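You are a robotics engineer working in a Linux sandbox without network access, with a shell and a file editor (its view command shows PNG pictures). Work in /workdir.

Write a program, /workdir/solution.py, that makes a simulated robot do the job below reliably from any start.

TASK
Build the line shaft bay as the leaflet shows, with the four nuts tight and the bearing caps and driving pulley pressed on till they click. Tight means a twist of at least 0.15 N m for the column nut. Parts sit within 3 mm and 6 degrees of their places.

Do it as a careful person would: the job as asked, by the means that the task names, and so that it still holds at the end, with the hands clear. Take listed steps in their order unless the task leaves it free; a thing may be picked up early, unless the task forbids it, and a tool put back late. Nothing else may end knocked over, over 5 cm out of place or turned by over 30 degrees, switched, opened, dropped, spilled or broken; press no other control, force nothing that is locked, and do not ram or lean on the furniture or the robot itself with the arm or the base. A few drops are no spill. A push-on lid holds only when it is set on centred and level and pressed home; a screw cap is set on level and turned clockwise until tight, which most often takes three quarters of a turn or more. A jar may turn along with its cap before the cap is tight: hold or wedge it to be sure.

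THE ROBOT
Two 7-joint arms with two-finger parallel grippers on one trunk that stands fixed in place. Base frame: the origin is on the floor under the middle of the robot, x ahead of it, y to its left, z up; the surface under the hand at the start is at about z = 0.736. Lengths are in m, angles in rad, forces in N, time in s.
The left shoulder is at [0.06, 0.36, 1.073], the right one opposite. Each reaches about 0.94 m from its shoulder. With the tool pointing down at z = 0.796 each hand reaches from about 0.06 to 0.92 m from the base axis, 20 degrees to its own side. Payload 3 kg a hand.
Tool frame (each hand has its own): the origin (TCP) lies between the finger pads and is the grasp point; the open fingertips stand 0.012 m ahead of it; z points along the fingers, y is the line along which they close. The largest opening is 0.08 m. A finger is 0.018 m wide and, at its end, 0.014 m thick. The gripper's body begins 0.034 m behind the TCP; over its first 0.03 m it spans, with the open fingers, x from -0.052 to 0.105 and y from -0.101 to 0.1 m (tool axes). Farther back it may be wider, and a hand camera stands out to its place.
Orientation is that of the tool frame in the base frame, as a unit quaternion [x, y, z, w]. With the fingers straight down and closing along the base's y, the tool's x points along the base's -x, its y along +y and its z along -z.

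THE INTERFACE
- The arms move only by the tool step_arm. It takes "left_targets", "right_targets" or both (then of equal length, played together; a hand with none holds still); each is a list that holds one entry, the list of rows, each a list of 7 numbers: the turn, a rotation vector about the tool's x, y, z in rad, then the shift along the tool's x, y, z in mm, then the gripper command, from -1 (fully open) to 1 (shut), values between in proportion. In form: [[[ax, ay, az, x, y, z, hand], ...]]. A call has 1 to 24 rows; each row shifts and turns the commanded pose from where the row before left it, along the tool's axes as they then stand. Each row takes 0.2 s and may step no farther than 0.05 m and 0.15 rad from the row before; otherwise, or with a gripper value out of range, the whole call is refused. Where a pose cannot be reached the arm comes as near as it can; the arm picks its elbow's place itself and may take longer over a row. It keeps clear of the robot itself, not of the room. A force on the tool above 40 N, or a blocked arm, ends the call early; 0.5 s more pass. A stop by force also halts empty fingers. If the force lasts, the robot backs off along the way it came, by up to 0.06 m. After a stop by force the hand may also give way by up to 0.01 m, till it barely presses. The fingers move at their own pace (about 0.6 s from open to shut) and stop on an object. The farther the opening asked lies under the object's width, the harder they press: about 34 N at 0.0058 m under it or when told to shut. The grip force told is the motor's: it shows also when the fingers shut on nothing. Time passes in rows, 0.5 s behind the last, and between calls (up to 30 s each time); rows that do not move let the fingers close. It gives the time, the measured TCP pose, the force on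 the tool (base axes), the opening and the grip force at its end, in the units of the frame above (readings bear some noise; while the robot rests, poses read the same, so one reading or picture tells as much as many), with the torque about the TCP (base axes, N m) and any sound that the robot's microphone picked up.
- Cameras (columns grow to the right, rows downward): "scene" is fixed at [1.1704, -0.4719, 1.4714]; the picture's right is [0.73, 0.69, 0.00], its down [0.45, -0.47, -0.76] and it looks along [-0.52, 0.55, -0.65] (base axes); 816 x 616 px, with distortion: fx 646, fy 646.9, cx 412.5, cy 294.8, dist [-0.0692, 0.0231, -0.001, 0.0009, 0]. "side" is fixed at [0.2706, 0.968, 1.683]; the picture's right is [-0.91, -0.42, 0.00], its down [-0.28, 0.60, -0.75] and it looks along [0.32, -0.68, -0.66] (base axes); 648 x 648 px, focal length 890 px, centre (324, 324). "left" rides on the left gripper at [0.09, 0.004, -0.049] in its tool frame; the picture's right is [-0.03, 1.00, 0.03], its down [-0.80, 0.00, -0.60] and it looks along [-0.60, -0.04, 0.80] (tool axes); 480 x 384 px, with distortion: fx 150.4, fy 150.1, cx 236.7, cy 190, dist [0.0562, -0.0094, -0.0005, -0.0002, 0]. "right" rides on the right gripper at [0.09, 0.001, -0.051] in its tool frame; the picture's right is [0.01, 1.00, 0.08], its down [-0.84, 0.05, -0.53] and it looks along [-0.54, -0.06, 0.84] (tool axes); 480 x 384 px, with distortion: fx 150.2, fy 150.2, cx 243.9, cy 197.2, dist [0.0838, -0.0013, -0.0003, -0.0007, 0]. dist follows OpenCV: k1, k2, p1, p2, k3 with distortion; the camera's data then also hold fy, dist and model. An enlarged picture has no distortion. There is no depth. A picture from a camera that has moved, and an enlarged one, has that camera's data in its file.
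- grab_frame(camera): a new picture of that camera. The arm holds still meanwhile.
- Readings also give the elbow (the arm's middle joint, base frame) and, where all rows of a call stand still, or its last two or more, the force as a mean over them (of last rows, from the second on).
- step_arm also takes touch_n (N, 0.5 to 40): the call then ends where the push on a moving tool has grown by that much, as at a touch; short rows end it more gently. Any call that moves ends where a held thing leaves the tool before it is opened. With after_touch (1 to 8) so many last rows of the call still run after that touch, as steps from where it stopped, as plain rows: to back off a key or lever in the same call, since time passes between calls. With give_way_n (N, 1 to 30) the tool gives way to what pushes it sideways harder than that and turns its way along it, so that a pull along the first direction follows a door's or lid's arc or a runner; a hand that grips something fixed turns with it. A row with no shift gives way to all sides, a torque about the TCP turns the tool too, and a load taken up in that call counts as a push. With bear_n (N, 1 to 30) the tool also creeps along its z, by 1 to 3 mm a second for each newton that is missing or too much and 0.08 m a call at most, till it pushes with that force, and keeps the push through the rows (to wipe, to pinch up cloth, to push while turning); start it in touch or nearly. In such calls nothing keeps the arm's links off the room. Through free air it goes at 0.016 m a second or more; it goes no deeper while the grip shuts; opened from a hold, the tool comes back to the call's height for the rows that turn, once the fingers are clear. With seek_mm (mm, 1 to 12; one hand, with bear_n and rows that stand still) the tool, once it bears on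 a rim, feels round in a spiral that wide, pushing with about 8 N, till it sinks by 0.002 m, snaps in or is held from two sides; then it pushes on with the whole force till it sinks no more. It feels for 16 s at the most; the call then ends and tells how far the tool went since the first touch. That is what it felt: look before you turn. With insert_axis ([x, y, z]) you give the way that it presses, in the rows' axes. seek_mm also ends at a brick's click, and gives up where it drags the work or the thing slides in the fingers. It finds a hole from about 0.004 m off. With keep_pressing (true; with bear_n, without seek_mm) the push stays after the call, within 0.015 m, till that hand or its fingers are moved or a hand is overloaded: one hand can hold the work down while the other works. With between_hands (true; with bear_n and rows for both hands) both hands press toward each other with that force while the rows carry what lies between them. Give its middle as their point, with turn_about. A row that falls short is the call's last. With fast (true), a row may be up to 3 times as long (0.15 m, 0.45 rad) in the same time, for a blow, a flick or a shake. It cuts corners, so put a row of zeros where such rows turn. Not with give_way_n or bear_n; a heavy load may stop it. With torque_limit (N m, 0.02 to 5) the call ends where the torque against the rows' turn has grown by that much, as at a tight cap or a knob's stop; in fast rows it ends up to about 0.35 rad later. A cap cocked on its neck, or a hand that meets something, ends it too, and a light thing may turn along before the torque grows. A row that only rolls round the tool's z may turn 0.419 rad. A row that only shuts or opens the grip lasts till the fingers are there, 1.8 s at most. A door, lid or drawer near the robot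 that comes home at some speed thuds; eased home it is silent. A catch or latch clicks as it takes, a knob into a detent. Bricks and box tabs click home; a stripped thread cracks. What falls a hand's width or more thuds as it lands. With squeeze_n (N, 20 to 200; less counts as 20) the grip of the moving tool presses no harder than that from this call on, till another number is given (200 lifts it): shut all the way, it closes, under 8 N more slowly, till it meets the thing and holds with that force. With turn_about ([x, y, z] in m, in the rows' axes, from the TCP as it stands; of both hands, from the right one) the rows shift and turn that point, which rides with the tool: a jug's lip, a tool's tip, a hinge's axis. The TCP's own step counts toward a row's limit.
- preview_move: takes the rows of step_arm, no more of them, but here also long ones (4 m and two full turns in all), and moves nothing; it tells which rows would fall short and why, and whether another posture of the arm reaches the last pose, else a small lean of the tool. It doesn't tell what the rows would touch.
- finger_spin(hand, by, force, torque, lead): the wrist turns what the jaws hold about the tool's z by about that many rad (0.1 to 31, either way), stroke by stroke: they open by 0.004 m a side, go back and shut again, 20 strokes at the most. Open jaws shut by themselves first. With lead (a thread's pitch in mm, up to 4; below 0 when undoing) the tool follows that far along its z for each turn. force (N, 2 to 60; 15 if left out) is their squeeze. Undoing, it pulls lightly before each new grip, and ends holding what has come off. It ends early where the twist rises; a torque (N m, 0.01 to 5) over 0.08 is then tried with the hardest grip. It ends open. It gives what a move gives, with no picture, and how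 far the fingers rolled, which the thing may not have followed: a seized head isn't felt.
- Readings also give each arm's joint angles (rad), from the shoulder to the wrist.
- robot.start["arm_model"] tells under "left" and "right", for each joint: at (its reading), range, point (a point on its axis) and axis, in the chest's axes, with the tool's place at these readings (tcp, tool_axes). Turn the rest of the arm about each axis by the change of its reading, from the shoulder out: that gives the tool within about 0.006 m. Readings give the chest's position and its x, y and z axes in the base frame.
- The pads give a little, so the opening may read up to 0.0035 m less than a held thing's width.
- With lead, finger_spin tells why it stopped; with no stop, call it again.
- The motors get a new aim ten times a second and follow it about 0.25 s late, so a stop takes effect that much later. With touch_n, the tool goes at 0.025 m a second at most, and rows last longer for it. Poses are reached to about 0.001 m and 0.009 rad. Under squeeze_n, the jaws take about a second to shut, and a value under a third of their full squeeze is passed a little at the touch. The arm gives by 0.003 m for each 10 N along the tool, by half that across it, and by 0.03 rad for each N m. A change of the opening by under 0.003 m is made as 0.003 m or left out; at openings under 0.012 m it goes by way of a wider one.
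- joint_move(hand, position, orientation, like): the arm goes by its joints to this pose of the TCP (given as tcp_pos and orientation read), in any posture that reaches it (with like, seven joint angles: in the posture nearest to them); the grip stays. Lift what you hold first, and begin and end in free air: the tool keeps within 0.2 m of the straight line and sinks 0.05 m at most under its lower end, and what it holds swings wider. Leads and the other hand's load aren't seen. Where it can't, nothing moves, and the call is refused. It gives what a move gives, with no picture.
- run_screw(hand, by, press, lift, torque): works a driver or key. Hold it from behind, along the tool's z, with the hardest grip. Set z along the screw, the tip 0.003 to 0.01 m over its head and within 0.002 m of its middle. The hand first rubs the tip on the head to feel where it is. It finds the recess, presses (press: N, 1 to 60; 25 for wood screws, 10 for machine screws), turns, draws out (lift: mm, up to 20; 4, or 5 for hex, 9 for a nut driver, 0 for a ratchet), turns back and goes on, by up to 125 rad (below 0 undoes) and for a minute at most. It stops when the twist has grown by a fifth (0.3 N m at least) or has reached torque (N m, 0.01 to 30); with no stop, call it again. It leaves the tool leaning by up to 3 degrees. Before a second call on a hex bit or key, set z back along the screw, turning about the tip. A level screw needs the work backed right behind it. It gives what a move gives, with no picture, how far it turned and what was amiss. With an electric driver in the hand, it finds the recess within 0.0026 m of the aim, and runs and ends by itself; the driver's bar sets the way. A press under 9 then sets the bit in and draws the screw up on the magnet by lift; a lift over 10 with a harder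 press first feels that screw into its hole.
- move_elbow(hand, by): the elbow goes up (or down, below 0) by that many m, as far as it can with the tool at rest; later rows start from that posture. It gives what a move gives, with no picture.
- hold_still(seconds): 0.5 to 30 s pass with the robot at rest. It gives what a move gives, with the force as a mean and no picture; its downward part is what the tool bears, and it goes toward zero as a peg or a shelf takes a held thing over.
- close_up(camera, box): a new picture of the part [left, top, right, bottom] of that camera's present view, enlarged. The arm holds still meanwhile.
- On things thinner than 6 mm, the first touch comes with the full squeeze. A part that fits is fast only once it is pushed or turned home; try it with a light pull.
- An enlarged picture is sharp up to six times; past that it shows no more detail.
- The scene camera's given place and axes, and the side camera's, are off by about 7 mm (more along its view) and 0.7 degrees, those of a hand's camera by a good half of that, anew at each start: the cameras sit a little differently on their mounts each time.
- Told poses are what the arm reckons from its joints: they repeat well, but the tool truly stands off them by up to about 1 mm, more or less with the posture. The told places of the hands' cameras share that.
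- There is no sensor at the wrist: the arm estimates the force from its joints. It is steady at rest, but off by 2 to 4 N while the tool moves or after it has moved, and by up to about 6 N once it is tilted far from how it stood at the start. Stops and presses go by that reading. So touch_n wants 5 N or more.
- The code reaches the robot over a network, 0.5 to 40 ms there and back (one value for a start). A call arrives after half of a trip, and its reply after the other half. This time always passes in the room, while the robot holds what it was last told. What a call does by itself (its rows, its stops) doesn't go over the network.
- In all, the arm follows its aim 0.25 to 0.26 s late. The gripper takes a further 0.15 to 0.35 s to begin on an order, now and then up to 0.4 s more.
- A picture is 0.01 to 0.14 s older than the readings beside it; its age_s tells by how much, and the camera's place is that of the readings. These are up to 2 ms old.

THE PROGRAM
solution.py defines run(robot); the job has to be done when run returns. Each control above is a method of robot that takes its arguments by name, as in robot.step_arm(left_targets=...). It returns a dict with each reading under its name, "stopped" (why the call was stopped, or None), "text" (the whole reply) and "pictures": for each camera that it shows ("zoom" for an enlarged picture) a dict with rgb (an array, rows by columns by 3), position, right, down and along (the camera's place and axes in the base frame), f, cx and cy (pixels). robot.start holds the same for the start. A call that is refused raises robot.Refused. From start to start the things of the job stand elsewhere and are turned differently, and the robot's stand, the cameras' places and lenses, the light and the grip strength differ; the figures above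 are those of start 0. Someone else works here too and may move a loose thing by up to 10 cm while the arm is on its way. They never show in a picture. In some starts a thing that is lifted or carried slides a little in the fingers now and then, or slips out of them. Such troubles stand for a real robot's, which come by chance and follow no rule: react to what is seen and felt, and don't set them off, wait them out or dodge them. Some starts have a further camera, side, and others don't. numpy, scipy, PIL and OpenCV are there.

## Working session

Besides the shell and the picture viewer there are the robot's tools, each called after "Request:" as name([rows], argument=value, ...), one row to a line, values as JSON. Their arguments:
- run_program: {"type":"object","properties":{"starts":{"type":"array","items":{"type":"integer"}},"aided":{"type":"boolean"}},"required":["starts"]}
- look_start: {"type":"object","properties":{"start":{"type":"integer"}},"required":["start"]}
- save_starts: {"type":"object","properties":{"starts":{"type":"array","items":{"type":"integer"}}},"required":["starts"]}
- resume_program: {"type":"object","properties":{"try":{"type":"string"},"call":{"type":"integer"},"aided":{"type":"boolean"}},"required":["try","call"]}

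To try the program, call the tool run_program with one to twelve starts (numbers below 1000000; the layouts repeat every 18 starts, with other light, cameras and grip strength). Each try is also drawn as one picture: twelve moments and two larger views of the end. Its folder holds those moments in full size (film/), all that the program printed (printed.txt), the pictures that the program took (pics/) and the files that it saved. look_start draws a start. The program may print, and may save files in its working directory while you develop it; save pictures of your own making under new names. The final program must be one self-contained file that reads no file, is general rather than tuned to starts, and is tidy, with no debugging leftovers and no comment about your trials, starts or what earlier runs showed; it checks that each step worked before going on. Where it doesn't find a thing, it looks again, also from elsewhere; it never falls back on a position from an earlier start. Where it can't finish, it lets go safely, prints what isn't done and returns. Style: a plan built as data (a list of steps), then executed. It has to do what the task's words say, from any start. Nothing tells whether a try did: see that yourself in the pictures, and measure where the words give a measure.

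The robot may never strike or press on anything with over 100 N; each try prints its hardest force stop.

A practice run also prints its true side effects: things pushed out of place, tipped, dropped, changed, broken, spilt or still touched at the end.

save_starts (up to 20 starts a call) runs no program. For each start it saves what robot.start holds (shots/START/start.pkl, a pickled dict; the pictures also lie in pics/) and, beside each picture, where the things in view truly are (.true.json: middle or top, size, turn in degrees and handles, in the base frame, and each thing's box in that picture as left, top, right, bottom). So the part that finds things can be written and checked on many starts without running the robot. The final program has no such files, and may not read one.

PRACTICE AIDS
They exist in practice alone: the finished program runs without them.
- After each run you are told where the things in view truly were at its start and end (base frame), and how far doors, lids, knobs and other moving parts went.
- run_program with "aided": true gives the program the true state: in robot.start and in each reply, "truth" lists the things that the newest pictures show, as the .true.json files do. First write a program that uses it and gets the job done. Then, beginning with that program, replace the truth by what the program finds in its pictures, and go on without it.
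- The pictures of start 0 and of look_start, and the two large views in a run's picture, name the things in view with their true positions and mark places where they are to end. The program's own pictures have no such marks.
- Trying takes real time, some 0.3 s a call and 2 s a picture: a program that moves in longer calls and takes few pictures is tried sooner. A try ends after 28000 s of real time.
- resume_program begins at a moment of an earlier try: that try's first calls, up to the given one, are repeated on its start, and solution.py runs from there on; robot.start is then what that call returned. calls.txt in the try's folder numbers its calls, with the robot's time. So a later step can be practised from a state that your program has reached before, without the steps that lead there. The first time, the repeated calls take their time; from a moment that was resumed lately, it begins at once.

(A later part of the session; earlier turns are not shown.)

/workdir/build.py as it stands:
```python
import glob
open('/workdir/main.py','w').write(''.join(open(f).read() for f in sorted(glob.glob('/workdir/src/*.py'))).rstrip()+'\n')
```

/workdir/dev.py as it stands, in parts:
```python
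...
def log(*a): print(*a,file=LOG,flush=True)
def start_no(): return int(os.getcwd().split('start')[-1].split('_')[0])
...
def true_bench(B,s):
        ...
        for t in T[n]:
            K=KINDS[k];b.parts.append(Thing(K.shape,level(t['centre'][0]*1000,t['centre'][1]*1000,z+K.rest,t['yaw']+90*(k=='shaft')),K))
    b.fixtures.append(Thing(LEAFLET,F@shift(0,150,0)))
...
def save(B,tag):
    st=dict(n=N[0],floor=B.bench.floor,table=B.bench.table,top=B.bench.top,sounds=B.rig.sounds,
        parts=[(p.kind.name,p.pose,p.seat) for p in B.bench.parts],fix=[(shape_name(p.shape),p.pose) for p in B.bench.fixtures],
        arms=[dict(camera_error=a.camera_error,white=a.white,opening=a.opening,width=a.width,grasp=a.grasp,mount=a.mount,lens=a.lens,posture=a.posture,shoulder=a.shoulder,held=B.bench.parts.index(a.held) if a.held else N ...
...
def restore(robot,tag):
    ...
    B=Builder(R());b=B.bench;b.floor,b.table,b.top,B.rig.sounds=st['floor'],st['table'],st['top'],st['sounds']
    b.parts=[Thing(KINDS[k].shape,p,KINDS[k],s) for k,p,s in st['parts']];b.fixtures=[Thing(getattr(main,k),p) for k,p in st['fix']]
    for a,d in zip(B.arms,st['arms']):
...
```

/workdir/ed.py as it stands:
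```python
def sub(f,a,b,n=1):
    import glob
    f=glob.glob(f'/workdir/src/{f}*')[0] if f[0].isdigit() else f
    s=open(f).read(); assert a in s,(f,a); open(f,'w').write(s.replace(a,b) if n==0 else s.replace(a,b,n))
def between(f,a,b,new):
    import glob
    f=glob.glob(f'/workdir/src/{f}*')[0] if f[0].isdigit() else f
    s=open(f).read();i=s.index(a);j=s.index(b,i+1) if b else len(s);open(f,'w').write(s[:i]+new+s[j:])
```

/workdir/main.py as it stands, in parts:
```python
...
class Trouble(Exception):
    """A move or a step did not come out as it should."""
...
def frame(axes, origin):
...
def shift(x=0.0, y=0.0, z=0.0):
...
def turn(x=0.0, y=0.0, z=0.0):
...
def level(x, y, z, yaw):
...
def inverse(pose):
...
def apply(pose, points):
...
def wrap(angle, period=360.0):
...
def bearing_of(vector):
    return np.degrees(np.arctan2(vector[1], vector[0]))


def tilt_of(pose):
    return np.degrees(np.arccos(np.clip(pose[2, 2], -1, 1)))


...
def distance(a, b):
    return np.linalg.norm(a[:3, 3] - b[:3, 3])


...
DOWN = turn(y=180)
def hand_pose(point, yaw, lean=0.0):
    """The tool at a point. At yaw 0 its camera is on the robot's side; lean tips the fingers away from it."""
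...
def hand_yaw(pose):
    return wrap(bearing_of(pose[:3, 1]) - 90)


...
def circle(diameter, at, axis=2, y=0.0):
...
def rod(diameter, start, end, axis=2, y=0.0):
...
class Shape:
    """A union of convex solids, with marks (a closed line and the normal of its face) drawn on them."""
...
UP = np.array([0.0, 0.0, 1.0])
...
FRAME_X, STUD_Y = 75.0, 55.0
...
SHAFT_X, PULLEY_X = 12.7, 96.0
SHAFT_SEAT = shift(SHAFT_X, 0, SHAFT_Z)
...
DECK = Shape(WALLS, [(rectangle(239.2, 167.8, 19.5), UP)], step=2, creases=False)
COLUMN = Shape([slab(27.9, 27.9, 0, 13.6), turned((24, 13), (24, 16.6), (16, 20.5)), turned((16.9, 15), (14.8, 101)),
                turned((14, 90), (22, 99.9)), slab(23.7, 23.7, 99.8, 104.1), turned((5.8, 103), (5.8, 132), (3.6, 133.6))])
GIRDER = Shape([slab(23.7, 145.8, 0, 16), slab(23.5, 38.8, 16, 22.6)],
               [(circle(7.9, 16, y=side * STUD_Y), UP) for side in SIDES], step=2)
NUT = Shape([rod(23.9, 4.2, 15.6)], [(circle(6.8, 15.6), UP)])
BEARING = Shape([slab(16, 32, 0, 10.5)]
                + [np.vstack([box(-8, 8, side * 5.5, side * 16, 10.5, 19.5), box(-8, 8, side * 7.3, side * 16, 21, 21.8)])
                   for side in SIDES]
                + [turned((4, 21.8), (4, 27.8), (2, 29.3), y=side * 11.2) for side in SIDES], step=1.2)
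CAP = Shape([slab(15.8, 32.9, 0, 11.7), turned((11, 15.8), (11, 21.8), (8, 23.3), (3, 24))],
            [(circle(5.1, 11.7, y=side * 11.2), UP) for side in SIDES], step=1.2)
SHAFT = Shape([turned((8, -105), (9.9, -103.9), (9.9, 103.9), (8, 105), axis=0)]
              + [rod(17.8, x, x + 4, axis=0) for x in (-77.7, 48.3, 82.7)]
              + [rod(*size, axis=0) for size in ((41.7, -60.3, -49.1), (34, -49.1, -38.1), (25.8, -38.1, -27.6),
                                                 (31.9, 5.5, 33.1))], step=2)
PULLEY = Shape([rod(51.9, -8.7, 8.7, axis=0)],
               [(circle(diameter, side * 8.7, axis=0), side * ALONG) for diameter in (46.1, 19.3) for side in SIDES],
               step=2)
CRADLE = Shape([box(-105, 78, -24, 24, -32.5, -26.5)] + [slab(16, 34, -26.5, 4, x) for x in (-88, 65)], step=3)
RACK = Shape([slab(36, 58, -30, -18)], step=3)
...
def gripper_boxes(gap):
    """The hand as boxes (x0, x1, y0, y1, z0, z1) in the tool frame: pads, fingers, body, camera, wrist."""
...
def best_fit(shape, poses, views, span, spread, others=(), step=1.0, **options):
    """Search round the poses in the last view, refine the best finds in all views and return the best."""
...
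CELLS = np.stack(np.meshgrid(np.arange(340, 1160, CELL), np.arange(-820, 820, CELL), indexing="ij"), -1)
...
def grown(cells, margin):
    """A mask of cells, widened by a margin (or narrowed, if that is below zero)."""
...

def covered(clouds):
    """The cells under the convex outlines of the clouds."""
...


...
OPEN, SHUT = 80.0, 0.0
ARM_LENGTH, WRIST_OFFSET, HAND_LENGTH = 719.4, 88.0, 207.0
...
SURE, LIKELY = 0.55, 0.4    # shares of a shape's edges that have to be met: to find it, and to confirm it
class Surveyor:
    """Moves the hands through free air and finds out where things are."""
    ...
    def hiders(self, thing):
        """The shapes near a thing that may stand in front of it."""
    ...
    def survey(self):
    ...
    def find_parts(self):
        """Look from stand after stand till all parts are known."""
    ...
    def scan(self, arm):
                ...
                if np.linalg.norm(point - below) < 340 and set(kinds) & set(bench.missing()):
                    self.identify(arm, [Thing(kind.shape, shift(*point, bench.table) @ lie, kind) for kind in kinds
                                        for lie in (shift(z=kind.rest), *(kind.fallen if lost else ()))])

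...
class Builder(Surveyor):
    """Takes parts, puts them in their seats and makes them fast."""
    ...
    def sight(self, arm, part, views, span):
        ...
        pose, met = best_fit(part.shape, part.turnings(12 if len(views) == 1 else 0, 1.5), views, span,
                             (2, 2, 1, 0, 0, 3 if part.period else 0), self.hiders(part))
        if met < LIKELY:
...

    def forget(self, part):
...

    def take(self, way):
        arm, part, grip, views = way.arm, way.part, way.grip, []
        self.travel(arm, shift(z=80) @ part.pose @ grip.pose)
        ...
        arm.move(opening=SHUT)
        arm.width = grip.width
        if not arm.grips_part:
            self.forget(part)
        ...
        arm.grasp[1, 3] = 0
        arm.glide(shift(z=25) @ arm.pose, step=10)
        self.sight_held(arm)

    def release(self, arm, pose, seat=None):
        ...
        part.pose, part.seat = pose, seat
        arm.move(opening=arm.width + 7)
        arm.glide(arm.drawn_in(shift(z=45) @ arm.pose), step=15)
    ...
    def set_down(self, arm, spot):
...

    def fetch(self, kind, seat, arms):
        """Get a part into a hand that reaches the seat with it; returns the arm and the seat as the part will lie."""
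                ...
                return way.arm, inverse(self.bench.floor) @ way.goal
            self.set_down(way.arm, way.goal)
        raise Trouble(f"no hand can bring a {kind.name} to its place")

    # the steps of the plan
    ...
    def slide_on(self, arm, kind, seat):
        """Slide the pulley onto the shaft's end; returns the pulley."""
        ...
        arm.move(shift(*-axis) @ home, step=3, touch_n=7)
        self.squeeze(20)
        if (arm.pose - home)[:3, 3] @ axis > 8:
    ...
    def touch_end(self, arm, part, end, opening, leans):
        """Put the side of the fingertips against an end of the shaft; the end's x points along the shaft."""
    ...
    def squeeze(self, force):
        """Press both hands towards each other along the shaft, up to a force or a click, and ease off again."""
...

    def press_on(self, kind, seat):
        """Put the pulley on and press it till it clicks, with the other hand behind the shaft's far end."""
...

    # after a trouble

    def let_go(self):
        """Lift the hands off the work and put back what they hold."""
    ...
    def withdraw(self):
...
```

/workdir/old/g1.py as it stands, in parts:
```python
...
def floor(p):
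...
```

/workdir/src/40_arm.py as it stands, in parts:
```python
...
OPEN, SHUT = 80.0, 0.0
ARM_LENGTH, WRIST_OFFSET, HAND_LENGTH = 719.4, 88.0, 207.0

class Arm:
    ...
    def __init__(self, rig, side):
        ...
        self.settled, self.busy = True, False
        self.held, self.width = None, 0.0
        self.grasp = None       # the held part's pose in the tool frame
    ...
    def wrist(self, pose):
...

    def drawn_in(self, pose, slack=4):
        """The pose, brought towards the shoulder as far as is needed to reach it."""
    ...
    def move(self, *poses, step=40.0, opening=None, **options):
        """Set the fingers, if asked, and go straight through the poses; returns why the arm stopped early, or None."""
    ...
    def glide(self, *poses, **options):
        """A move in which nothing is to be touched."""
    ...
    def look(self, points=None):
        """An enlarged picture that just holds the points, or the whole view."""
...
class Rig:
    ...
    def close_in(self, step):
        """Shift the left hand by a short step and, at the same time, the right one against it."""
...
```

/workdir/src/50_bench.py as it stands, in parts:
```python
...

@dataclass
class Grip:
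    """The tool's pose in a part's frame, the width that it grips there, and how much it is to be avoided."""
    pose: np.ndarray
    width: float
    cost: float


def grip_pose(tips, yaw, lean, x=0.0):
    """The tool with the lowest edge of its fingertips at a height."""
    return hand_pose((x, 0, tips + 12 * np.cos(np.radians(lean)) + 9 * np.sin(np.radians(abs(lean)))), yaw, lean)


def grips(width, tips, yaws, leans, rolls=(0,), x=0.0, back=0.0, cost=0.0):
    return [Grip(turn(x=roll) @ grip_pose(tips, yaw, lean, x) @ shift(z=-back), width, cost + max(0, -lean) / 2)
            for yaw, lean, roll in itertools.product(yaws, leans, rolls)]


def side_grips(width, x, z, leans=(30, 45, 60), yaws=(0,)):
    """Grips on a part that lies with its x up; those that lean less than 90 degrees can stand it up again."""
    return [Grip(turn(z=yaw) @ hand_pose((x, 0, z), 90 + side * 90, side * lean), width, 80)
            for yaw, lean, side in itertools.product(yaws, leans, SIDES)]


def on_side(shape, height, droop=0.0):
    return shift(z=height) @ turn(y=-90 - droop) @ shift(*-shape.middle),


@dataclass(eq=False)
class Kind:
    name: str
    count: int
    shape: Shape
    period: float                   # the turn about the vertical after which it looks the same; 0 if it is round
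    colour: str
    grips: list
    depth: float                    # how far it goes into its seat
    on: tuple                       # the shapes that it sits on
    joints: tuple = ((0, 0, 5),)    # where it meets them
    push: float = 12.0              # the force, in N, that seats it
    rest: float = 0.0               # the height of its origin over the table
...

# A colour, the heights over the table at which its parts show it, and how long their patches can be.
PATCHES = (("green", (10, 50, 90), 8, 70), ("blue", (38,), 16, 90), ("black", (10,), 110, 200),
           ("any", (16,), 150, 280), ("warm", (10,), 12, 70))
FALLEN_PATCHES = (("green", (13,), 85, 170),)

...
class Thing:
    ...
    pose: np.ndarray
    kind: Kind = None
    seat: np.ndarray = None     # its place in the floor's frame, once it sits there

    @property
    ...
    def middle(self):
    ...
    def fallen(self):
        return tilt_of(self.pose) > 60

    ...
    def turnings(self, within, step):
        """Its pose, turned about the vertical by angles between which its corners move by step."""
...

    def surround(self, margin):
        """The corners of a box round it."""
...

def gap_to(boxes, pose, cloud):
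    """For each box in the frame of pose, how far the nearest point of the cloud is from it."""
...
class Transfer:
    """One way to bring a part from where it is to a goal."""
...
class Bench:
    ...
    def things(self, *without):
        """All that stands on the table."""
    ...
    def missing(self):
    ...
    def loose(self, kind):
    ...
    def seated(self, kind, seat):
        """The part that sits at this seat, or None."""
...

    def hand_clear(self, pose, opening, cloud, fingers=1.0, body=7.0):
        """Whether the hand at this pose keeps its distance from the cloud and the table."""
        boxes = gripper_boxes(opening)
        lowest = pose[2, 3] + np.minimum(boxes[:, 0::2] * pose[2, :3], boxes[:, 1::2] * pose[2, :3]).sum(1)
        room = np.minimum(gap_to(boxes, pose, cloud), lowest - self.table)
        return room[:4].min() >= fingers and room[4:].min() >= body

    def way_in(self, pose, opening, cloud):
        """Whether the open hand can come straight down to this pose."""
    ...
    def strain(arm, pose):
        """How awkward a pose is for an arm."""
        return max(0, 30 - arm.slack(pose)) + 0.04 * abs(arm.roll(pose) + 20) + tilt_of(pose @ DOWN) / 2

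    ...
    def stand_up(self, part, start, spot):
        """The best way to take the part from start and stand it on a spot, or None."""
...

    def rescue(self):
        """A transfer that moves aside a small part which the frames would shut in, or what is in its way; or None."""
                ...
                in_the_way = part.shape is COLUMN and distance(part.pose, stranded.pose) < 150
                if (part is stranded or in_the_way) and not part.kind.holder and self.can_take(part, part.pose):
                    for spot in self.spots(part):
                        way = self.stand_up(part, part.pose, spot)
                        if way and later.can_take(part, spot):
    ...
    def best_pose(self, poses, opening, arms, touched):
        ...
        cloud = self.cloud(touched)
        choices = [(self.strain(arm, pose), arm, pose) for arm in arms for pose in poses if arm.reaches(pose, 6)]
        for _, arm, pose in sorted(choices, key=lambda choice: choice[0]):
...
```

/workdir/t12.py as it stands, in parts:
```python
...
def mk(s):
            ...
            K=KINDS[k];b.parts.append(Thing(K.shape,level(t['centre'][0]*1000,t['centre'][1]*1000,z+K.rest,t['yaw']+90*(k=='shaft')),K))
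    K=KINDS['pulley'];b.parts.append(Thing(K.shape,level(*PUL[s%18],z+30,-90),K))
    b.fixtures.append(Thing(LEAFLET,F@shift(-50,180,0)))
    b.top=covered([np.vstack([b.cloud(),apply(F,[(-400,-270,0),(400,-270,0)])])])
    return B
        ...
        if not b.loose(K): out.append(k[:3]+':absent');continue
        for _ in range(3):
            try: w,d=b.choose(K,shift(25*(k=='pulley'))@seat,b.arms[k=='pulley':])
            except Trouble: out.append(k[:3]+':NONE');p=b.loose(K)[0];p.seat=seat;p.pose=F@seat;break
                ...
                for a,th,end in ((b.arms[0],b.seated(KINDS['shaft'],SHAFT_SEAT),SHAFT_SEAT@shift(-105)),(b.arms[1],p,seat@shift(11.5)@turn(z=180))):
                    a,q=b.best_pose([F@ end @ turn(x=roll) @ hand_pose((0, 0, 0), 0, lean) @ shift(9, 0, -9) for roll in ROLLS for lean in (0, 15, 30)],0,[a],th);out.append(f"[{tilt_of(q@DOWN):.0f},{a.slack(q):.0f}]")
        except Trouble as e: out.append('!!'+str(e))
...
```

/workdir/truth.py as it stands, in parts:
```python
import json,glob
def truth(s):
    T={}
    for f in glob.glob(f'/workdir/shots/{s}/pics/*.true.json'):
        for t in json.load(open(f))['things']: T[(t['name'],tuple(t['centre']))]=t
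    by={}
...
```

View /workdir/v/b.png

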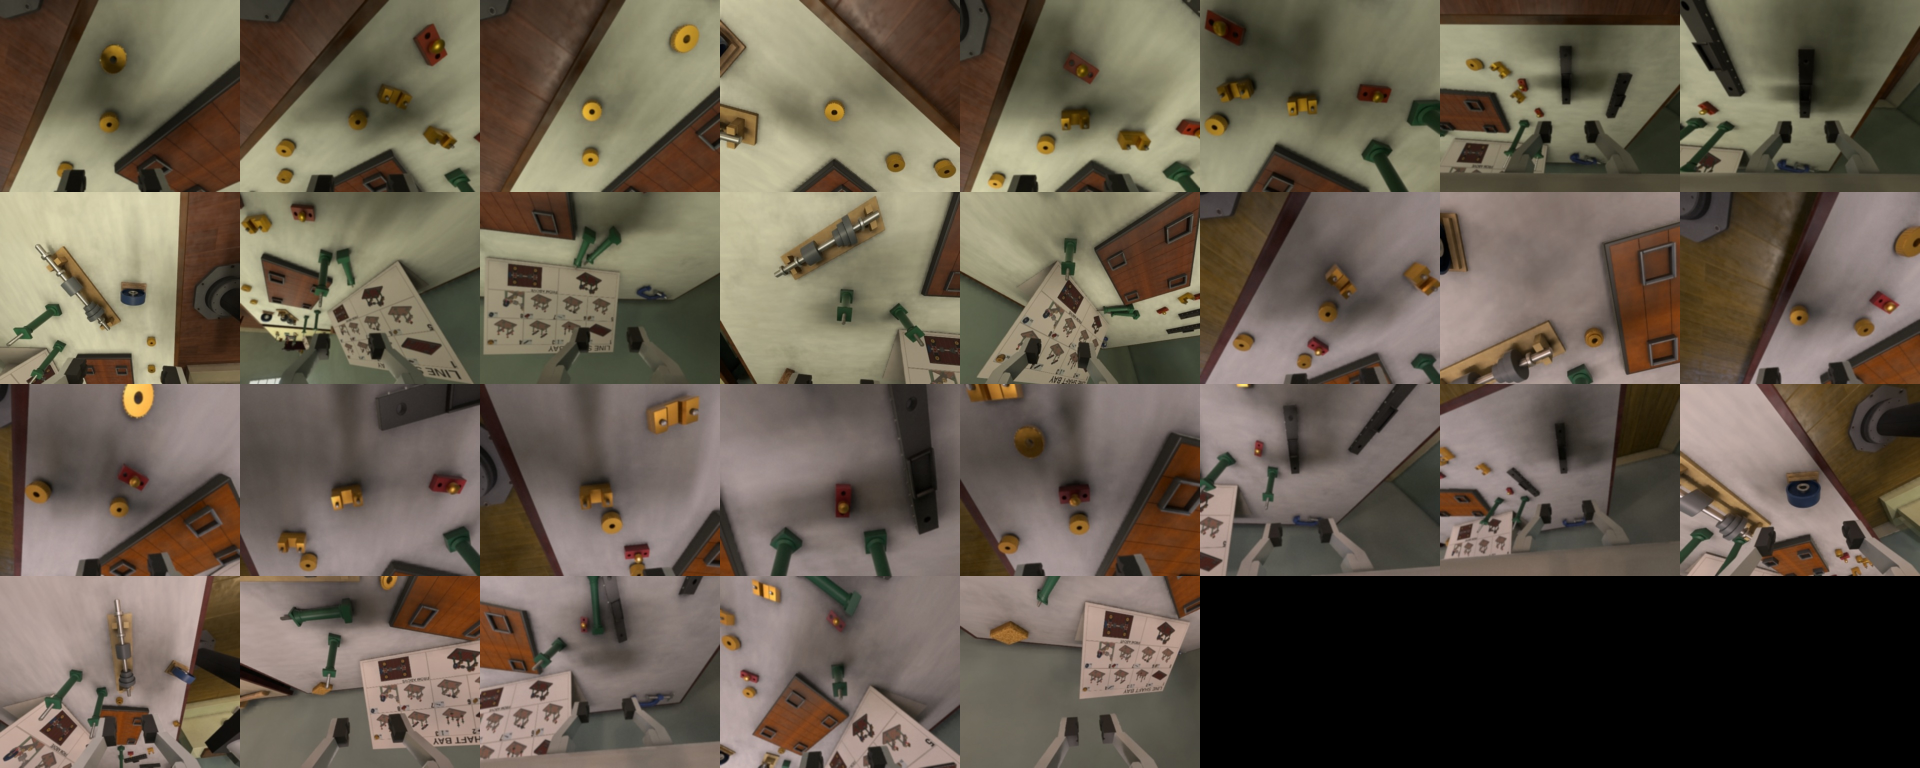

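View /workdir/v/a.png

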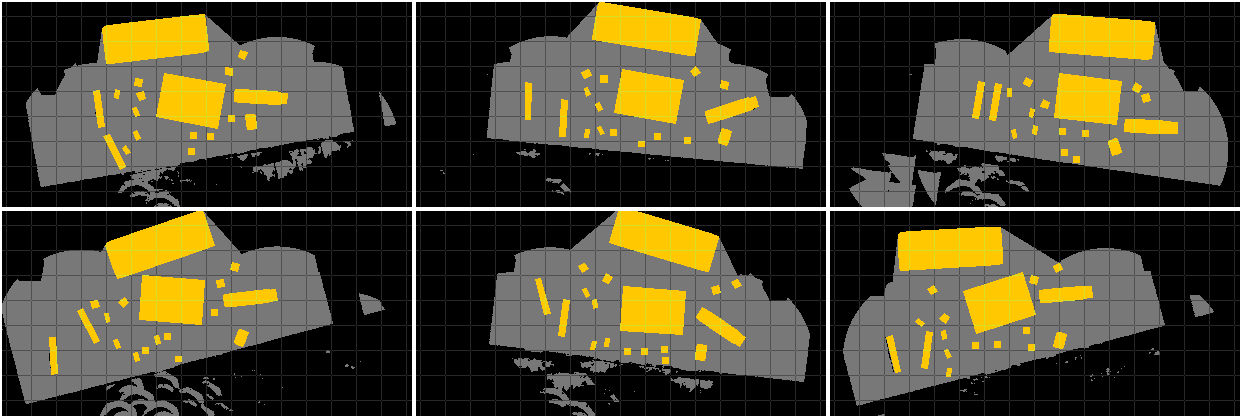

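```bash
cd /workdir
cp -r src old/src_022 && python3 - <<'E'
from ed import *
# geometry on stacks of poses
sub('10','np.arctan2(vector[1], vector[0])','np.arctan2(vector[..., 1], vector[..., 0])')
sub('10','np.clip(pose[2, 2], -1, 1)','np.clip(pose[..., 2, 2], -1, 1)')
sub('10','return np.linalg.norm(a[:3, 3] - b[:3, 3])','return np.linalg.norm((a - b)[..., :3, 3], axis=-1)')
sub('10','bearing_of(pose[:3, 1])','bearing_of(pose[..., :3, 1])')
sub('40','ARM_LENGTH, WRIST_OFFSET, HAND_LENGTH = 719.4, 88.0, 207.0','UPPER_ARM, FOREARM, WRIST_OFFSET, HAND_LENGTH = 326.6, 392.8, 88.0, 207.0')
between('40','    # reach\n','    def drawn_in','''    # reach, for one pose or a stack of them

    def to_wrist(self, pose):
        """The line from the shoulder to the wrist."""
        along = pose[..., :3, 2]
        flange = pose[..., :3, 3] - HAND_LENGTH * along - self.shoulder
        across = flange - along * (flange * along).sum(-1, keepdims=True)
        return flange - WRIST_OFFSET * across / np.linalg.norm(across, axis=-1, keepdims=True)

    def slack(self, pose):
        """How much farther the arm could stretch."""
        return UPPER_ARM + FOREARM - np.linalg.norm(self.to_wrist(pose), axis=-1)

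    def outward(self, point):
        return bearing_of(point - self.shoulder)

    def roll(self, pose):
        """The last joint's angle, about; it runs from -209 to 119 degrees."""
        return wrap(self.sign * (hand_yaw(pose) - bearing_of(self.to_wrist(pose))) + 45) - 45

    def bends(self, pose):
        """How far the tool is bent down from the line of the forearm, and how far aside."""
        x, y, z = np.moveaxis(self.to_wrist(pose), -1, 0)
        u, v, w = np.moveaxis(pose[..., :3, 2], -1, 0)
        flat, length = np.hypot(x, y), np.sqrt(x * x + y * y + z * z)
        elbow = np.arccos(np.clip((length ** 2 + FOREARM ** 2 - UPPER_ARM ** 2) / (2 * length * FOREARM), -1, 1))
        forearm = np.arctan2(-z, flat) + elbow + np.radians(12)
        down, aside = -w * np.cos(forearm) - (u * x + v * y) / flat * np.sin(forearm), (v * x - u * y) / flat
        return np.degrees(np.arcsin(np.clip([down, abs(aside)], -1, 1)))

    def reaches(self, pose, slack=6):
        (down, aside), roll = self.bends(pose), self.roll(pose)
        return ((self.slack(pose) >= slack) & (down > -12) & (aside - 200 < roll) & (roll < 108 - aside)
                & (self.sign * pose[..., 1, 3] > -260))

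''')
sub('20','NUT = Shape([rod(23.9, 4.2, 15.6)], [(circle(6.8, 15.6), UP)])','NUT = Shape([rod(23.9, 4.2, 15.6), rod(16, 0, 4.2)], [(circle(6.8, 15.6), UP), (circle(6.8, 0), -UP)])')
between('50','@dataclass\nclass Grip','# A colour, the heights','''@dataclass
class Grip:
    """The tool's pose in a part's frame."""
    pose: np.ndarray
    width: float        # of the part between the pads
    span: float         # of what the open fingers have to pass
    cost: float


def grip_pose(tips, yaw, lean, x=0.0):
    """The tool with the lowest edge of its fingertips at a height."""
    return hand_pose((x, 0, tips + 12 * np.cos(np.radians(lean)) + 9 * np.sin(np.radians(abs(lean)))), yaw, lean)


def grips(width, tips, yaws, leans, rolls=(0,), x=0.0, back=0.0, span=0.0, cost=0.0):
    return [Grip(turn(x=roll) @ grip_pose(tips, yaw, lean, x) @ shift(z=-back), width, span or width,
                 cost + max(0, -lean) / 2) for yaw, lean, roll in itertools.product(yaws, leans, rolls)]


@dataclass(eq=False)
class Lie:
    """A part's pose as it rests on the table, and the grips that take it from there."""
    pose: np.ndarray
    grips: list
    holder: Shape = None            # what it lies in
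    tipped: np.ndarray = None       # if it has fallen over: the pose from which it settles on a better face


def resting(shape, axes):
    """The pose of a shape that is turned so and touches the table, with its middle over the origin."""
    pose = axes @ shift(*-shape.middle)
    return shift(z=-apply(pose, np.vstack(shape.solids))[:, 2].min()) @ pose


def fallen(shape, axes, tip, holds):
    """The lie of a part that has to be tipped about y by an angle; the holds are grips in the table's frame."""
    pose = resting(shape, axes)
    holds = [Grip(inverse(pose) @ grip.pose, grip.width, grip.span, grip.cost) for grip in holds]
    return Lie(pose, [grip for grip in holds if gap_to(gripper_boxes(0)[4:], grip.pose, shape.cloud).min() > 5],
               tipped=resting(shape, turn(y=tip) @ axes))


def gap_to(boxes, pose, cloud):
    """For each box in the frame of pose, how far the nearest point of the cloud is from it."""
    local = apply(inverse(pose), cloud)
    local = local[((local > boxes[:, 0::2].min(0) - 30) & (local < boxes[:, 1::2].max(0) + 30)).all(1)][:, None]
    outside = np.maximum(np.maximum(boxes[:, 0::2] - local, local - boxes[:, 1::2]), 0)
    return np.sqrt((outside ** 2).sum(2).min(0, initial=900))


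def room_round(shape, pose, cloud):
    return gap_to(np.c_[shape.low, shape.high].reshape(1, 6), pose, cloud)[0]


@dataclass(eq=False)
class Kind:
    name: str
    count: int
    shape: Shape
    period: float                   # the turn about the vertical after which it looks the same; 0 if it is round
    colour: str
    lies: list                      # the usual one comes first
    depth: float                    # how far it goes into its seat
    on: tuple                       # the shapes that it sits on
    joints: tuple = ((0, 0, 5),)    # where it meets them
    push: float = 12.0              # the force, in N, that seats it
    rolls: tuple = ()               # if its axis is level: the turns about it in which it may be seated

    @property
    def symmetries(self):
        return [turn(x=roll) for roll in self.rolls] or [turn(z=yaw) for yaw in np.arange(0, 360, self.period or 15)]

    @property
    def stand(self):
        """The lie in which it is set down on the bare table."""
        return next(lie for lie in self.lies if not lie.holder)


AROUND, SQUARE, LENGTHWISE, CROSSWISE = range(0, 360, 15), (0, 90, 180, 270), (0, 180), (90, 270)
NOTCH = 7.5     # the turn from one pose of a stroke to the next
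LEANS, SLANTS, ROLLS = (0, 10, -10, 20, -20, 30, -30), (0, 20, -20, -38, -48), range(-50, 51, 10)
ON_SIDE, ON_END = turn(y=-90), turn(y=-90) @ turn(z=90)

COLUMN_LIES = [
    Lie(shift(), grips(24, 91.5, SQUARE, LEANS + (-40,))
        + grips(6, 104, AROUND, LEANS + (40, -40, 50, -50, -60), back=6, cost=30)),
    fallen(COLUMN, turn(y=-91.4), 91.4,
           grips(16, 2, LENGTHWISE, SLANTS, x=-6, span=26) + grips(24, 2, LENGTHWISE, SLANTS, x=-36, cost=10)
           + grips(16, 7, LENGTHWISE, SLANTS, (0, 15, -15), x=22, span=26, cost=5)
           + grips(28, 2, LENGTHWISE, SLANTS, x=60, cost=20))]
NUT_LIES = [
    Lie(shift(), grips(24, 2.5, AROUND, LEANS + (-40,))),
    fallen(NUT, ON_SIDE, 68, grips(24, 4, LENGTHWISE, SLANTS, x=-4) + grips(16, 4, CROSSWISE, SLANTS)),
    fallen(NUT, turn(y=180), 70, grips(24, 2, LENGTHWISE, SLANTS, x=-3) + grips(24, 2, CROSSWISE, SLANTS))]
BEARING_LIES = [
    Lie(shift(), grips(32, 10.5, LENGTHWISE, LEANS) + grips(16, 10.5, CROSSWISE, LEANS, cost=15)),
    fallen(BEARING, ON_SIDE, 68, grips(32, 2, LENGTHWISE, SLANTS)),
    fallen(BEARING, ON_END, 68, grips(16, 12, LENGTHWISE, SLANTS))]
CAP_LIES = [
    Lie(shift(), grips(33, 2, LENGTHWISE, LEANS) + grips(16, 4.5, CROSSWISE, LEANS, cost=25)),
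    fallen(CAP, ON_SIDE, 66, grips(33, 2, LENGTHWISE, SLANTS) + grips(24, 2, CROSSWISE, SLANTS[:3], cost=15)),
    fallen(CAP, ON_END, 68, grips(16, 12, LENGTHWISE, SLANTS))]
GIRDER_LIES = [
    Lie(shift(), grips(24, 2.5, CROSSWISE, LEANS)),
    fallen(GIRDER, ON_SIDE, 70, grips(39, 2, (180,), SLANTS[-1:], x=-21) + grips(23, 2.5, CROSSWISE, LEANS))]
SHAFT_GRIPS = grips(10, -10, LENGTHWISE, LEANS[:3], LEANS, x=-11)
SHAFT_LIES = [Lie(shift(z=32.5), SHAFT_GRIPS, CRADLE), Lie(resting(SHAFT, turn(y=3.4)), SHAFT_GRIPS)]
PULLEY_GRIPS = grips(52, -7, (180,), LEANS, LEANS[:3])
PULLEY_LIES = [
    Lie(level(0, 0, 30, -90), PULLEY_GRIPS, RACK), Lie(level(0, 0, 26, -90), PULLEY_GRIPS),
    fallen(PULLEY, ON_SIDE, 77, grips(52, 2, LENGTHWISE, SLANTS, x=-3) + grips(52, 2, CROSSWISE, SLANTS))]

KINDS = {kind.name: kind for kind in (
    Kind("column", 4, COLUMN, 90, "green", COLUMN_LIES, depth=10.5, on=(DECK,)),
    Kind("girder", 2, GIRDER, 180, "black", GIRDER_LIES, depth=30, on=(COLUMN,), joints=((0, -STUD_Y, 10), (0, STUD_Y, 10))),
    Kind("nut", 4, NUT, 0, "warm", NUT_LIES, depth=7, on=(COLUMN, GIRDER), joints=((0, 0, 0),)),
    Kind("bearing", 2, BEARING, 180, "warm", BEARING_LIES, depth=7, on=(GIRDER,), push=20),
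    Kind("shaft", 1, SHAFT, 360, "any", SHAFT_LIES, depth=20, on=(BEARING,), rolls=ROLLS,
         joints=((-FRAME_X - SHAFT_X, 0, 0), (FRAME_X - SHAFT_X, 0, 0))),
    Kind("cap", 2, CAP, 180, "warm", CAP_LIES, depth=6.5, on=(BEARING,)),
    Kind("pulley", 1, PULLEY, 180, "blue", PULLEY_LIES, depth=18, on=(SHAFT,), joints=((0, 0, 0),), rolls=ROLLS))}

''')
s=open('src/50_bench.py').read()
i=s.rindex('def gap_to');j=s.index('@dataclass\nclass Transfer');open('src/50_bench.py','w').write(s[:i]+s[j:])
sub('50','FALLEN_PATCHES = (("green", (13,), 85, 170),)','FALLEN_PATCHES = (("green", (16,), 60, 170), ("blue", (12,), 30, 90), ("black", (25,), 25, 130))')
sub('50','''    kind: Kind = None
''','''    kind: Kind = None
    lie: Lie = None
''')
sub('50','return tilt_of(self.pose) > 60','return self.lie.tipped is not None')
between('50','    def hand_clear','    def way_in','''    def hand_clear(self, pose, opening, cloud, fingers=1.0, body=7.0):
        """Whether the hand at this pose keeps its distance from the table and the cloud."""
        boxes, room = gripper_boxes(opening), np.repeat((fingers, body), 4)
        lowest = pose[2, 3] + np.minimum(boxes[:, 0::2] * pose[2, :3], boxes[:, 1::2] * pose[2, :3]).sum(1)
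        return all(lowest - self.table >= room) and all(gap_to(boxes, pose, cloud) >= room)

''')
between('50','        return max(0, 30 - arm.slack(pose))','    def rescue','''        return np.maximum(0, 30 - arm.slack(pose)) + 0.04 * abs(arm.roll(pose) + 20) + tilt_of(pose @ DOWN) / 2

    def transfers(self, part, start, lie, goals, arms):
        """The ways to take the part, as it lies at start, to one of the goals; the best come first."""
        ways, goals = [], np.reshape(goals, (-1, 4, 4))
        for arm, grip in itertools.product(arms, lie.grips):
            first, last = start @ grip.pose, goals @ grip.pose
            if arm.reaches(first):
                costs = grip.cost + self.strain(arm, first) + self.strain(arm, last) + distance(first, last) / 60
                ways += [Transfer(costs[k], part, arm, grip, goals[k]) for k in np.flatnonzero(arm.reaches(last))]
        cloud, openings = self.cloud(part), {}
        for way in sorted(ways, key=lambda way: way.cost):
            grip = way.grip
            if id(grip) not in openings:
                openings[id(grip)] = next((grip.span + play for play in (22, 14, 7)
                                           if self.way_in(start @ grip.pose, grip.span + play, cloud)), None)
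            if openings[id(grip)] and self.way_in(way.goal @ grip.pose, grip.span + 7, cloud):
                way.opening = openings[id(grip)]
                yield way

    def transfer(self, part, start, lie, goals, arms):
        return next(self.transfers(part, start, lie, goals, arms), None)

    def spots(self, part, pose, yaws, count=4, apart=35):
        """Free places for a part in a pose, with room for the fingers; the nearest to both shoulders come first."""
        taken = covered(thing.cloud for thing in self.things(part))
        free = largest(grown(self.top, -8)) & ~grown(taken, 6)
        farther = np.max([np.linalg.norm(CELLS - arm.shoulder[:2], axis=2) for arm in self.arms], axis=0)
        costs = np.where(grown(taken, 34) | grown(~self.top, apart - 15), np.inf, farther + 20 * grown(taken, 44))
        spots = []
        for yaw in yaws:
            footprint = covered([apply(level(*CELLS[30, 30], 0, yaw) @ pose, part.shape.corners)])[:61, :61]
            left = np.where(cv2.erode(free.astype(np.uint8), footprint.astype(np.uint8)), costs, np.inf)
            for _ in range(count):
                point = CELLS.reshape(-1, 2)[left.argmin()]
                spots.append((left.min(), level(*point, self.table, yaw) @ pose))
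                left[np.hypot(*(CELLS - point).T).T < apart] = np.inf
        return [spot for cost, spot in sorted(spots, key=lambda entry: entry[0]) if cost < np.inf]

    def near_spots(self, part):
        return self.spots(part, part.kind.stand.pose, np.arange(0, part.kind.period or 1, 15))

    def all_spots(self, part, pose):
        return self.spots(part, pose, range(0, 360, 30), 40, 60)

    def move_to(self, part, spot):
        """The best way to stand the part on a spot, or None."""
        return self.transfer(part, part.pose, part.lie, [spot @ same for same in part.kind.symmetries], self.arms)

    def right(self, part):
        """A transfer that tips a fallen part up, or else lays it where a hand can do that; or None."""
        lie = part.lie
        tips, moves = (self.transfers(part, part.pose, lie, self.all_spots(part, pose), self.arms)
                       for pose in (lie.tipped, lie.pose))
        moves = (way for way in moves
                 if self.transfer(part, way.goal, lie, way.goal @ inverse(lie.pose) @ lie.tipped, self.arms))
        return next(itertools.chain(tips, moves), None)

    def turn_round(self, part, arm):
        """A transfer that stands the part where the arm can take it from the other side."""
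        lie = part.kind.stand
        for way in self.transfers(part, part.pose, lie, self.all_spots(part, lie.pose), [arm]):
            poses = [way.goal @ turn(z=yaw) for yaw in (165, 180, 195)]
            if all(self.transfer(part, pose, lie, pose, [arm]) for pose in poses):
                return way
        raise Trouble(f"there is no room to turn the {part.kind.name} round")

    def choose(self, kind, seat, arms):
        """The best next transfer towards filling a seat, and whether it ends there and not at a spot on the way."""
        goals = [self.floor @ seat @ symmetry for symmetry in kind.symmetries]
        parts = [part for part in self.loose(kind) if distance(part.pose, goals[0]) < 30] or self.loose(kind)
        for part in parts:
            way = part.fallen and self.right(part)
            if way:
                return way, False
        parts = [part for part in parts if not part.fallen]
        ways = [self.transfer(part, part.pose, part.lie, goals, arms) for part in parts]
        choices = [(way.cost, way, True) for way in ways if way]
        for part in parts:
            for tried, spot in enumerate(self.near_spots(part)):
                if any(part.lie.holder or cost < 50 + 10 * tried for cost, _, _ in choices):
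                    break
                second = self.transfer(part, spot, kind.stand, goals, arms)
                first = second and self.move_to(part, spot)
                if first:
                    choices.append((30 + first.cost + second.cost, first, False))
        if not choices:
            raise Trouble(f"no hand can bring a {kind.name} to its place")
        return min(choices, key=lambda choice: choice[0])[1:]

    def can_take(self, part, pose):
        return self.transfer(part, pose, part.lie, pose, self.arms) is not None

''')
sub('50','and not part.kind.holder and self.can_take(part, part.pose):\n                    for spot in self.spots(part):\n                        way = self.stand_up(part, part.pose, spot)','and part.lie is part.kind.stand and self.can_take(part, part.pose):\n                    for spot in self.near_spots(part):\n                        way = self.move_to(part, spot)')
sub('50','if arm.reaches(pose, 6)]','if arm.reaches(pose)]')
sub('35','def covered(','''def largest(cells):
    """The largest connected group of the cells."""
    labels = cv2.connectedComponents(cells.astype(np.uint8))[1]
    return cells & (labels == np.bincount(labels[cells], minlength=1).argmax())


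def covered(''')
between('60','                    self.identify(arm, [Thing',None,'''                    self.identify(arm, [Thing(kind.shape, shift(*point, bench.table) @ lie.pose, kind, lie)
                                        for kind in kinds for lie in kind.lies[:None if lost else 1]])

    def identify(self, arm, guesses):
        """Add to the bench whichever of the guessed parts fits best, if it fits well and is still missing."""
        bench, finds = self.bench, []
        foot = shift(*guesses[0].middle[:2], bench.table)
        corners = apply(inverse(foot), np.vstack([part.surround(0) for part in guesses]))
        radius = np.linalg.norm(corners[:, :2], axis=1).max()
        span, step = 10 + radius / (6 if self.last_seen is None else 3), 1.2 + radius / 80
        view = arm.look(apply(foot, rod(2 * (radius + span), 0, corners[:, 2].max())))
        for part in guesses:
            part.pose, met = best_fit(part.shape, part.turnings(180, 2 * step), [view], span, part.doubt(3, 0.5, 5),
                                      self.hiders(part), step)
            finds.append((met, part))
        met, part = max(finds, key=lambda find: find[0])
        if met > SURE and part.kind in bench.missing() and all(distance(part.pose, other.pose) > 15 for other in bench.parts):
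            bench.parts.append(part)
            if part.lie.holder:
                bench.fixtures.append(Thing(part.lie.holder, part.pose))


''')
sub('50','''    def surround(self''','''    def doubt(self, across, height, yaw):
        """How far its pose may be off; a long part that has fallen may lie aslant on something."""
        aslant = self.fallen and self.shape is COLUMN
        return across, across, height + 8 * aslant, 6 * aslant, 6 * aslant, yaw if self.period else 0

    def surround(self''')
sub('70','(2, 2, 1, 0, 0, 3 if part.period else 0), self.hiders(part))','part.doubt(2, 1, 3), self.hiders(part))')
sub('70','    def take(self, way):\n','    def take(self, way, out=UP):\n')
sub('70','arm.width = grip.width\n','arm.width, arm.span = grip.width, grip.span\n')
sub('70','arm.glide(shift(z=25) @ arm.pose, step=10)','arm.glide(shift(*25 * out) @ arm.pose, step=10)')
sub('70','arm.move(opening=arm.width + 7)','arm.move(opening=arm.span + 7)')
sub('40','self.held, self.width = None, 0.0','self.held, self.width, self.span = None, 0.0, 0.0')
sub('70','''        for _ in range(3):
            way, direct''','''        for _ in range(8):
            way, direct''')
sub('70','''            self.set_down(way.arm, way.goal)
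        raise''','''            self.relay(way)
        raise''')
sub('70','''            self.set_down(way.arm, way.goal)

    def place''','''            self.relay(way)

    def place''')
sub('70','''    def fetch(''','''    def relay(self, way):
        """Set a part down on the table; one that had fallen over is then looked for anew."""
        self.set_down(way.arm, way.goal)
        if way.part.fallen:
            self.forget(way.part)
            self.find_parts()
        else:
            way.part.lie = way.part.kind.stand

    def fetch(''')
between('70','    def press_on','    # after a trouble','''    def take_off(self, arm, pulley):
        """Draw the pulley off the shaft and stand it on the table, to be taken by its other face."""
        way = self.bench.turn_round(pulley, arm)
        self.take(way, self.bench.floor[:3, 0])
        pulley.seat, arm.errand = None, (way.goal, way.goal)
        self.relay(way)
        pulley.pose = pulley.pose @ turn(z=180)

    def press_on(self, kind, seat):
        """Put the pulley on and press it till it clicks, with the other hand behind the shaft's far end.

        Its faces look alike, but it clicks only one way round.
        """
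        back, front = self.arms
        for _ in range(4):
            self.touch_end(back, self.bench.seated(KINDS["shaft"], SHAFT_SEAT), SHAFT_SEAT @ shift(SHAFT.low[0]), SHUT, (0, 15, 30))
            back.busy = True
            pulley = self.bench.seated(kind, seat) or self.slide_on(front, kind, seat)
            if not self.rig.clicked:
                self.touch_end(front, pulley, seat @ shift(11) @ turn(z=180), 12, (20, 30))
                self.squeeze(33)
            self.rig.close_in(-6 * self.bench.floor[:3, 0])
            back.busy = False
            if self.rig.clicked:
                return
            self.take_off(front, pulley)
        raise Trouble("the pulley did not click")

''')
sub('70','self.squeeze(20)','self.squeeze(12)')
# dev
sub('dev.py',"parts=[(p.kind.name,p.pose,p.seat) for p in B.bench.parts]","parts=[(p.kind.name,p.pose,p.seat,p.kind.lies.index(p.lie)) for p in B.bench.parts]")
sub('dev.py',"[Thing(KINDS[k].shape,p,KINDS[k],s) for k,p,s in st['parts']]","[Thing(KINDS[k].shape,p@turn(z=180*(k=='pulley' and not l and p[1,0]>0)),KINDS[k],KINDS[k].lies[sum(l)],s) for k,p,s,*l in st['parts']]")
sub('t12.py',"z+K.rest,t['yaw']+90*(k=='shaft')),K))","z+K.lies[0].pose[2,3],t['yaw']+90*(k=='shaft')),K,K.lies[0]))")
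sub('t12.py',"z+30,-90),K))","z+30,-90),K,K.lies[0]));b.fixtures+=[Thing(p.lie.holder,p.pose) for p in b.parts if p.lie.holder]")
sub('t12.py',"apply(F,[(-400,-270,0),(400,-270,0)])","apply(F,[(x,y,0) for x in(-600,600) for y in (-230,150)])")
sub('t12.py',"for lean in (0, 15, 30)],0","for lean in ((0, 15, 30) if a.sign>0 else (20,30))],0")
E
python3 build.py && (python3 t12.py 0 1 2 3 4 5 6 7 8 > /tmp/a.txt 2>&1 & python3 t12.py 9 10 11 12 13 14 15 16 17 > /tmp/b.txt 2>&1; wait; cat /tmp/a.txt /tmp/b.txt)
```

```text
0 RESCUE nut[692. -99.]->[484.   0.] c:l15 c:l27 c:r43 c:r111* g:l7 g:l16 n:l15 [l150/10] n:r20 [r105/10] n:l4 [l300/0] n:r4 [r300/0] b:l8 b:l18 s:r18 c:l8 [0] c:l17 [0] p:r6 slack55 [0,60] [20,103] 9
1 c:r52 c:r14 c:r29 c:l70 >:l6 g:r38 >:l8 g:r8 n:r57 [r60/40] n:r15 [r300/0] n:r8 [r300/0] n:r5 [r300/0] b:r32 b:r9 s:r12 c:r54 [20] >:l17 c:r10 [0] p:r9 slack79 [30,30] [20,115] 8
2 c:l5 c:l41 c:r89* c:r102* g:l7 g:l24 n:l4 [l300/0] n:l33 [l60/30] n:l5 [l300/0] n:l6 [l300/0] b:l8 b:l30 s:r36 c:l8 [0] c:l28 [10] p:r23 slack41 [0,95] [36,47] 8
3 c:r37 c:r6 c:l32 c:l40 g:l42 >:l18 g:r20 n:r28 [r60/30] n:r6 [r300/0] n:r4 [r300/0] n:r5 [r300/0] b:r31 >:l6 b:r9 s:r11 c:r22 [10] >:l11 c:r9 [0] p:r9 slack92 [20,47] [20,121] 6
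4 c:l17 c:r33 c:l29 c:r100* g:l10 >:l10 g:r18 n:l15 [l150/10] n:r41 [r60/30] n:l4 [l300/0] n:r15 [r300/0] b:l7 >:l10 b:r32 s:r19 c:l6 [0] c:r44 [10] p:r14 slack46 [0,63] [22,48] 7
5 c:r15 c:r4 c:r8 c:r62 >:l7 g:r8 >:l7 g:r9 n:r15 [r158/10] n:r6 [r300/0] n:r4 [r300/0] n:r14 [r300/0] b:r7 >:l19 b:r11 s:r10 c:r7 [0] c:r11 [0] p:r9 slack109 [30,30] [20,120] 7
6 c:l17 c:r13 c:l29 c:r67* g:l8 g:l68 n:l15 [l135/10] n:r15 [r300/0] n:r4 [l300/0] n:r5 [r300/0] b:l7 >:l23 b:r9 s:r9 c:l9 [0] c:r15 [0] p:r8 slack77 [0,57] [20,90] 6
7 c:r6 c:r25 c:r27 >:l97* c:r7 >:l12 g:r8 >:l31 g:r12 n:r5 [r300/0] n:r5 [r300/0] n:r4 [r300/0] n:r14 [r300/0] b:r5 b:r19 s:r10 c:r8 [0] c:r19 [0] p:r9 slack178 [56,35] [20,209] 7
8 c:l6 c:l28 c:r67* c:r77* g:l8 g:l21 n:l5 [l300/0] n:l25 [l60/20] n:l5 [l300/0] n:r15 [l300/0] b:l8 b:l18 s:r30 c:l9 [0] c:l22 [10] p:r18 slack46 [0,96] [22,39] 7
9 c:l16 c:r8 c:l27 c:r37 g:l8 >:l9 g:r8 n:l15 [l300/0] n:r9 [r300/0] n:l4 [l300/0] n:r15 [r300/0] b:l8 >:l10 b:r10 s:r11 c:l7 [0] c:r45 [0] p:r9 slack84 [0,73] [20,87] 7
10 c:r16 >:l14 c:r8 c:l55* c:r60 g:l8 >:l10 g:r8 n:r14 [r142/10] n:r5 [r300/0] n:l4 [r300/0] n:r4 [r300/0] b:l17 >:l28 b:r10 s:r9 c:r7 [0] >:l9 c:r10 [0] p:r9 slack109 [0,42] [20,123] 8
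11 c:r19 c:r15 c:l29 c:l37 g:l9 >:l18 g:r8 n:l14 [r165/10] n:r15 [r300/0] n:r3 [r300/0] n:r5 [r300/0] b:l7 >:l17 b:r11 s:r11 c:l6 [0] >:l11 c:r12 [0] p:r10 slack71 [0,60] [20,58] 6
12 RESCUE nut[754. -31.]->[540.   4.] c:l19 c:l36 >:r40 c:l7 c:r99* g:l8 g:l22 n:l20 [l105/10] n:l31 [l60/30] n:l4 [l300/0] n:l5 [l300/0] b:l9 b:l28 s:r40 c:l9 [0] c:l43 [10] p:r18 slack32 [0,47] [22,48] 9
13 c:r18 c:r24 c:l5 c:l96* g:l18 >:l7 g:r9 n:r15 [r300/0] n:r5 [r300/0] n:r3 [r300/0] n:r4 [r300/0] b:r13 >:l44 b:r9 s:r11 c:r8 [0] c:r24 [0] p:r10 slack85 [0,29] [20,78] 7
14 c:r27 c:r27 c:l76* c:l90* g:l28 >:l9 g:r8 n:r20 [r105/10] n:r5 [r300/0] n:l4 [r300/0] n:r5 [r300/0] b:r7 b:r9 s:r8 c:l40 [0] >:l28 c:r10 [0] p:r8 slack104 [10,33] [20,122] 8
15 RESCUE column[812.  88.]->[528.   0.] RESCUE bearing[824.   8.]->[496. -96.] c:r16 c:r7 c:r13 c:l78* g:l17 g:l49 n:r15 [r300/0] n:r6 [r300/0] n:l3 [r300/0] n:r5 [r300/0] b:r9 >:l7 b:r9 s:r9 c:l29 [0] c:r44 [0] p:r8 slack170 [10,51] [20,214] 9
16 c:r18 c:r27 c:l27 c:l31 g:l8 >:l9 g:r8 n:r14 [r300/0] n:r5 [r300/0] n:l4 [r300/0] n:r5 [r300/0] b:r6 b:r24 s:r9 c:l7 [0] >:l8 c:r10 [0] p:r9 slack134 [0,52] [20,155] 6
17 c:r8 c:r25 c:l19 c:r100* g:l19 >:l8 g:r8 n:r6 [r300/0] n:r5 [r300/0] n:l4 [r300/0] n:r14 [r300/0] b:r8 b:r35 s:r10 c:r6 [0] c:r10 [0] p:r9 slack144 [10,54] [20,150] 7
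```

```bash
cd /workdir && cat >> dev.py <<'E'
def lie_no(p): return p.kind.lies.index(p.lie) if p.lie in p.kind.lies else -1
_identify=Surveyor.identify
def identify(self,arm,guesses):
    n=len(self.bench.parts);mets=[];bf=main.best_fit
    def w(*a,**k):
        r=bf(*a,**k);mets.append(r[1]);return r
    main.best_fit=w
    try: _identify(self,arm,guesses)
    finally: main.best_fit=bf
    log('   ID',guesses[0].middle[:2].round(),' '.join(f'{g.kind.name[:3]}{lie_no(g)}:{m:.2f}' for g,m in zip(guesses,mets)),'ADDED' if len(self.bench.parts)>n else '')
Surveyor.identify=identify
_take=Builder.take
def take(self,way,*a):
    p=way.part;f=lambda T:f'{T[:3,3].round()} yaw{hand_yaw(T):.0f} tilt{tilt_of(T@DOWN):.0f} roll{way.arm.roll(T):.0f} bend{way.arm.bends(T).round()} slack{way.arm.slack(T):.0f}'
    log('  TAKE',p.kind.name,lie_no(p),way.arm.side,f'w{way.grip.width} cost{way.cost:.0f}',f(p.pose@way.grip.pose),'->',f(way.goal@way.grip.pose))
    _take(self,way,*a)
Builder.take=take
def topple(B,p,rng,axes=np.eye(4),tip=68,holds=None):
    b=B.bench;K=p.kind;old=p.lie
    p.lie=fallen(K.shape,axes,tip,holds)
    spots=b.all_spots(p,p.lie.tipped);rng.shuffle(spots)
    w=next(w for i in range(0,len(spots),5) if (w:=b.transfer(p,p.pose,p.lie,spots[i:i+5],B.arms)))
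    B.take(w);B.relay(w);return b.parts[-1]
E
cat > solution.py <<'E'
import sys
sys.path.insert(0,'/workdir')
from dev import *
import traceback
def run(robot):
    B=Builder(robot);B.survey();save(B,'1');b=B.bench
    rng=np.random.default_rng(start_no())
    for name,axes,tip,holds in (('bearing',turn(),68,grips(32,2,LENGTHWISE,SLANTS)),('cap',turn(),64,grips(33,2,LENGTHWISE,SLANTS,x=-3)),
          ('nut',turn(),72,grips(24,5,AROUND,SLANTS,x=-3)),('column',turn(),35,grips(24,91.5,SQUARE,SLANTS)),('column',turn(),35,grips(24,91.5,SQUARE,SLANTS)),
          ('pulley',turn(),45,grips(52,19,LENGTHWISE,SLANTS)),('bearing',turn(z=90),74,grips(16,6,LENGTHWISE,SLANTS,x=-8))):
        log('=====',name)
        try:
            p=min(b.loose(KINDS[name]),key=lambda p:p.pose[0,3])
            p=topple(B,p,rng,axes,tip,holds);out=[lie_no(p)]
            while p.fallen and len(out)<6:
                w=b.right(p)
                if not w: out.append('NONE');break
                B.take(w);B.relay(w);p=b.parts[-1];out.append(lie_no(p))
            print(N[0],name,out)
        except (Trouble,StopIteration) as e:
            print(N[0],name,repr(e))
            try: B.let_go()
            except Trouble: break
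            for k in b.missing(): k.count-=1
    B.withdraw()
E
```

```text
(no output)
```

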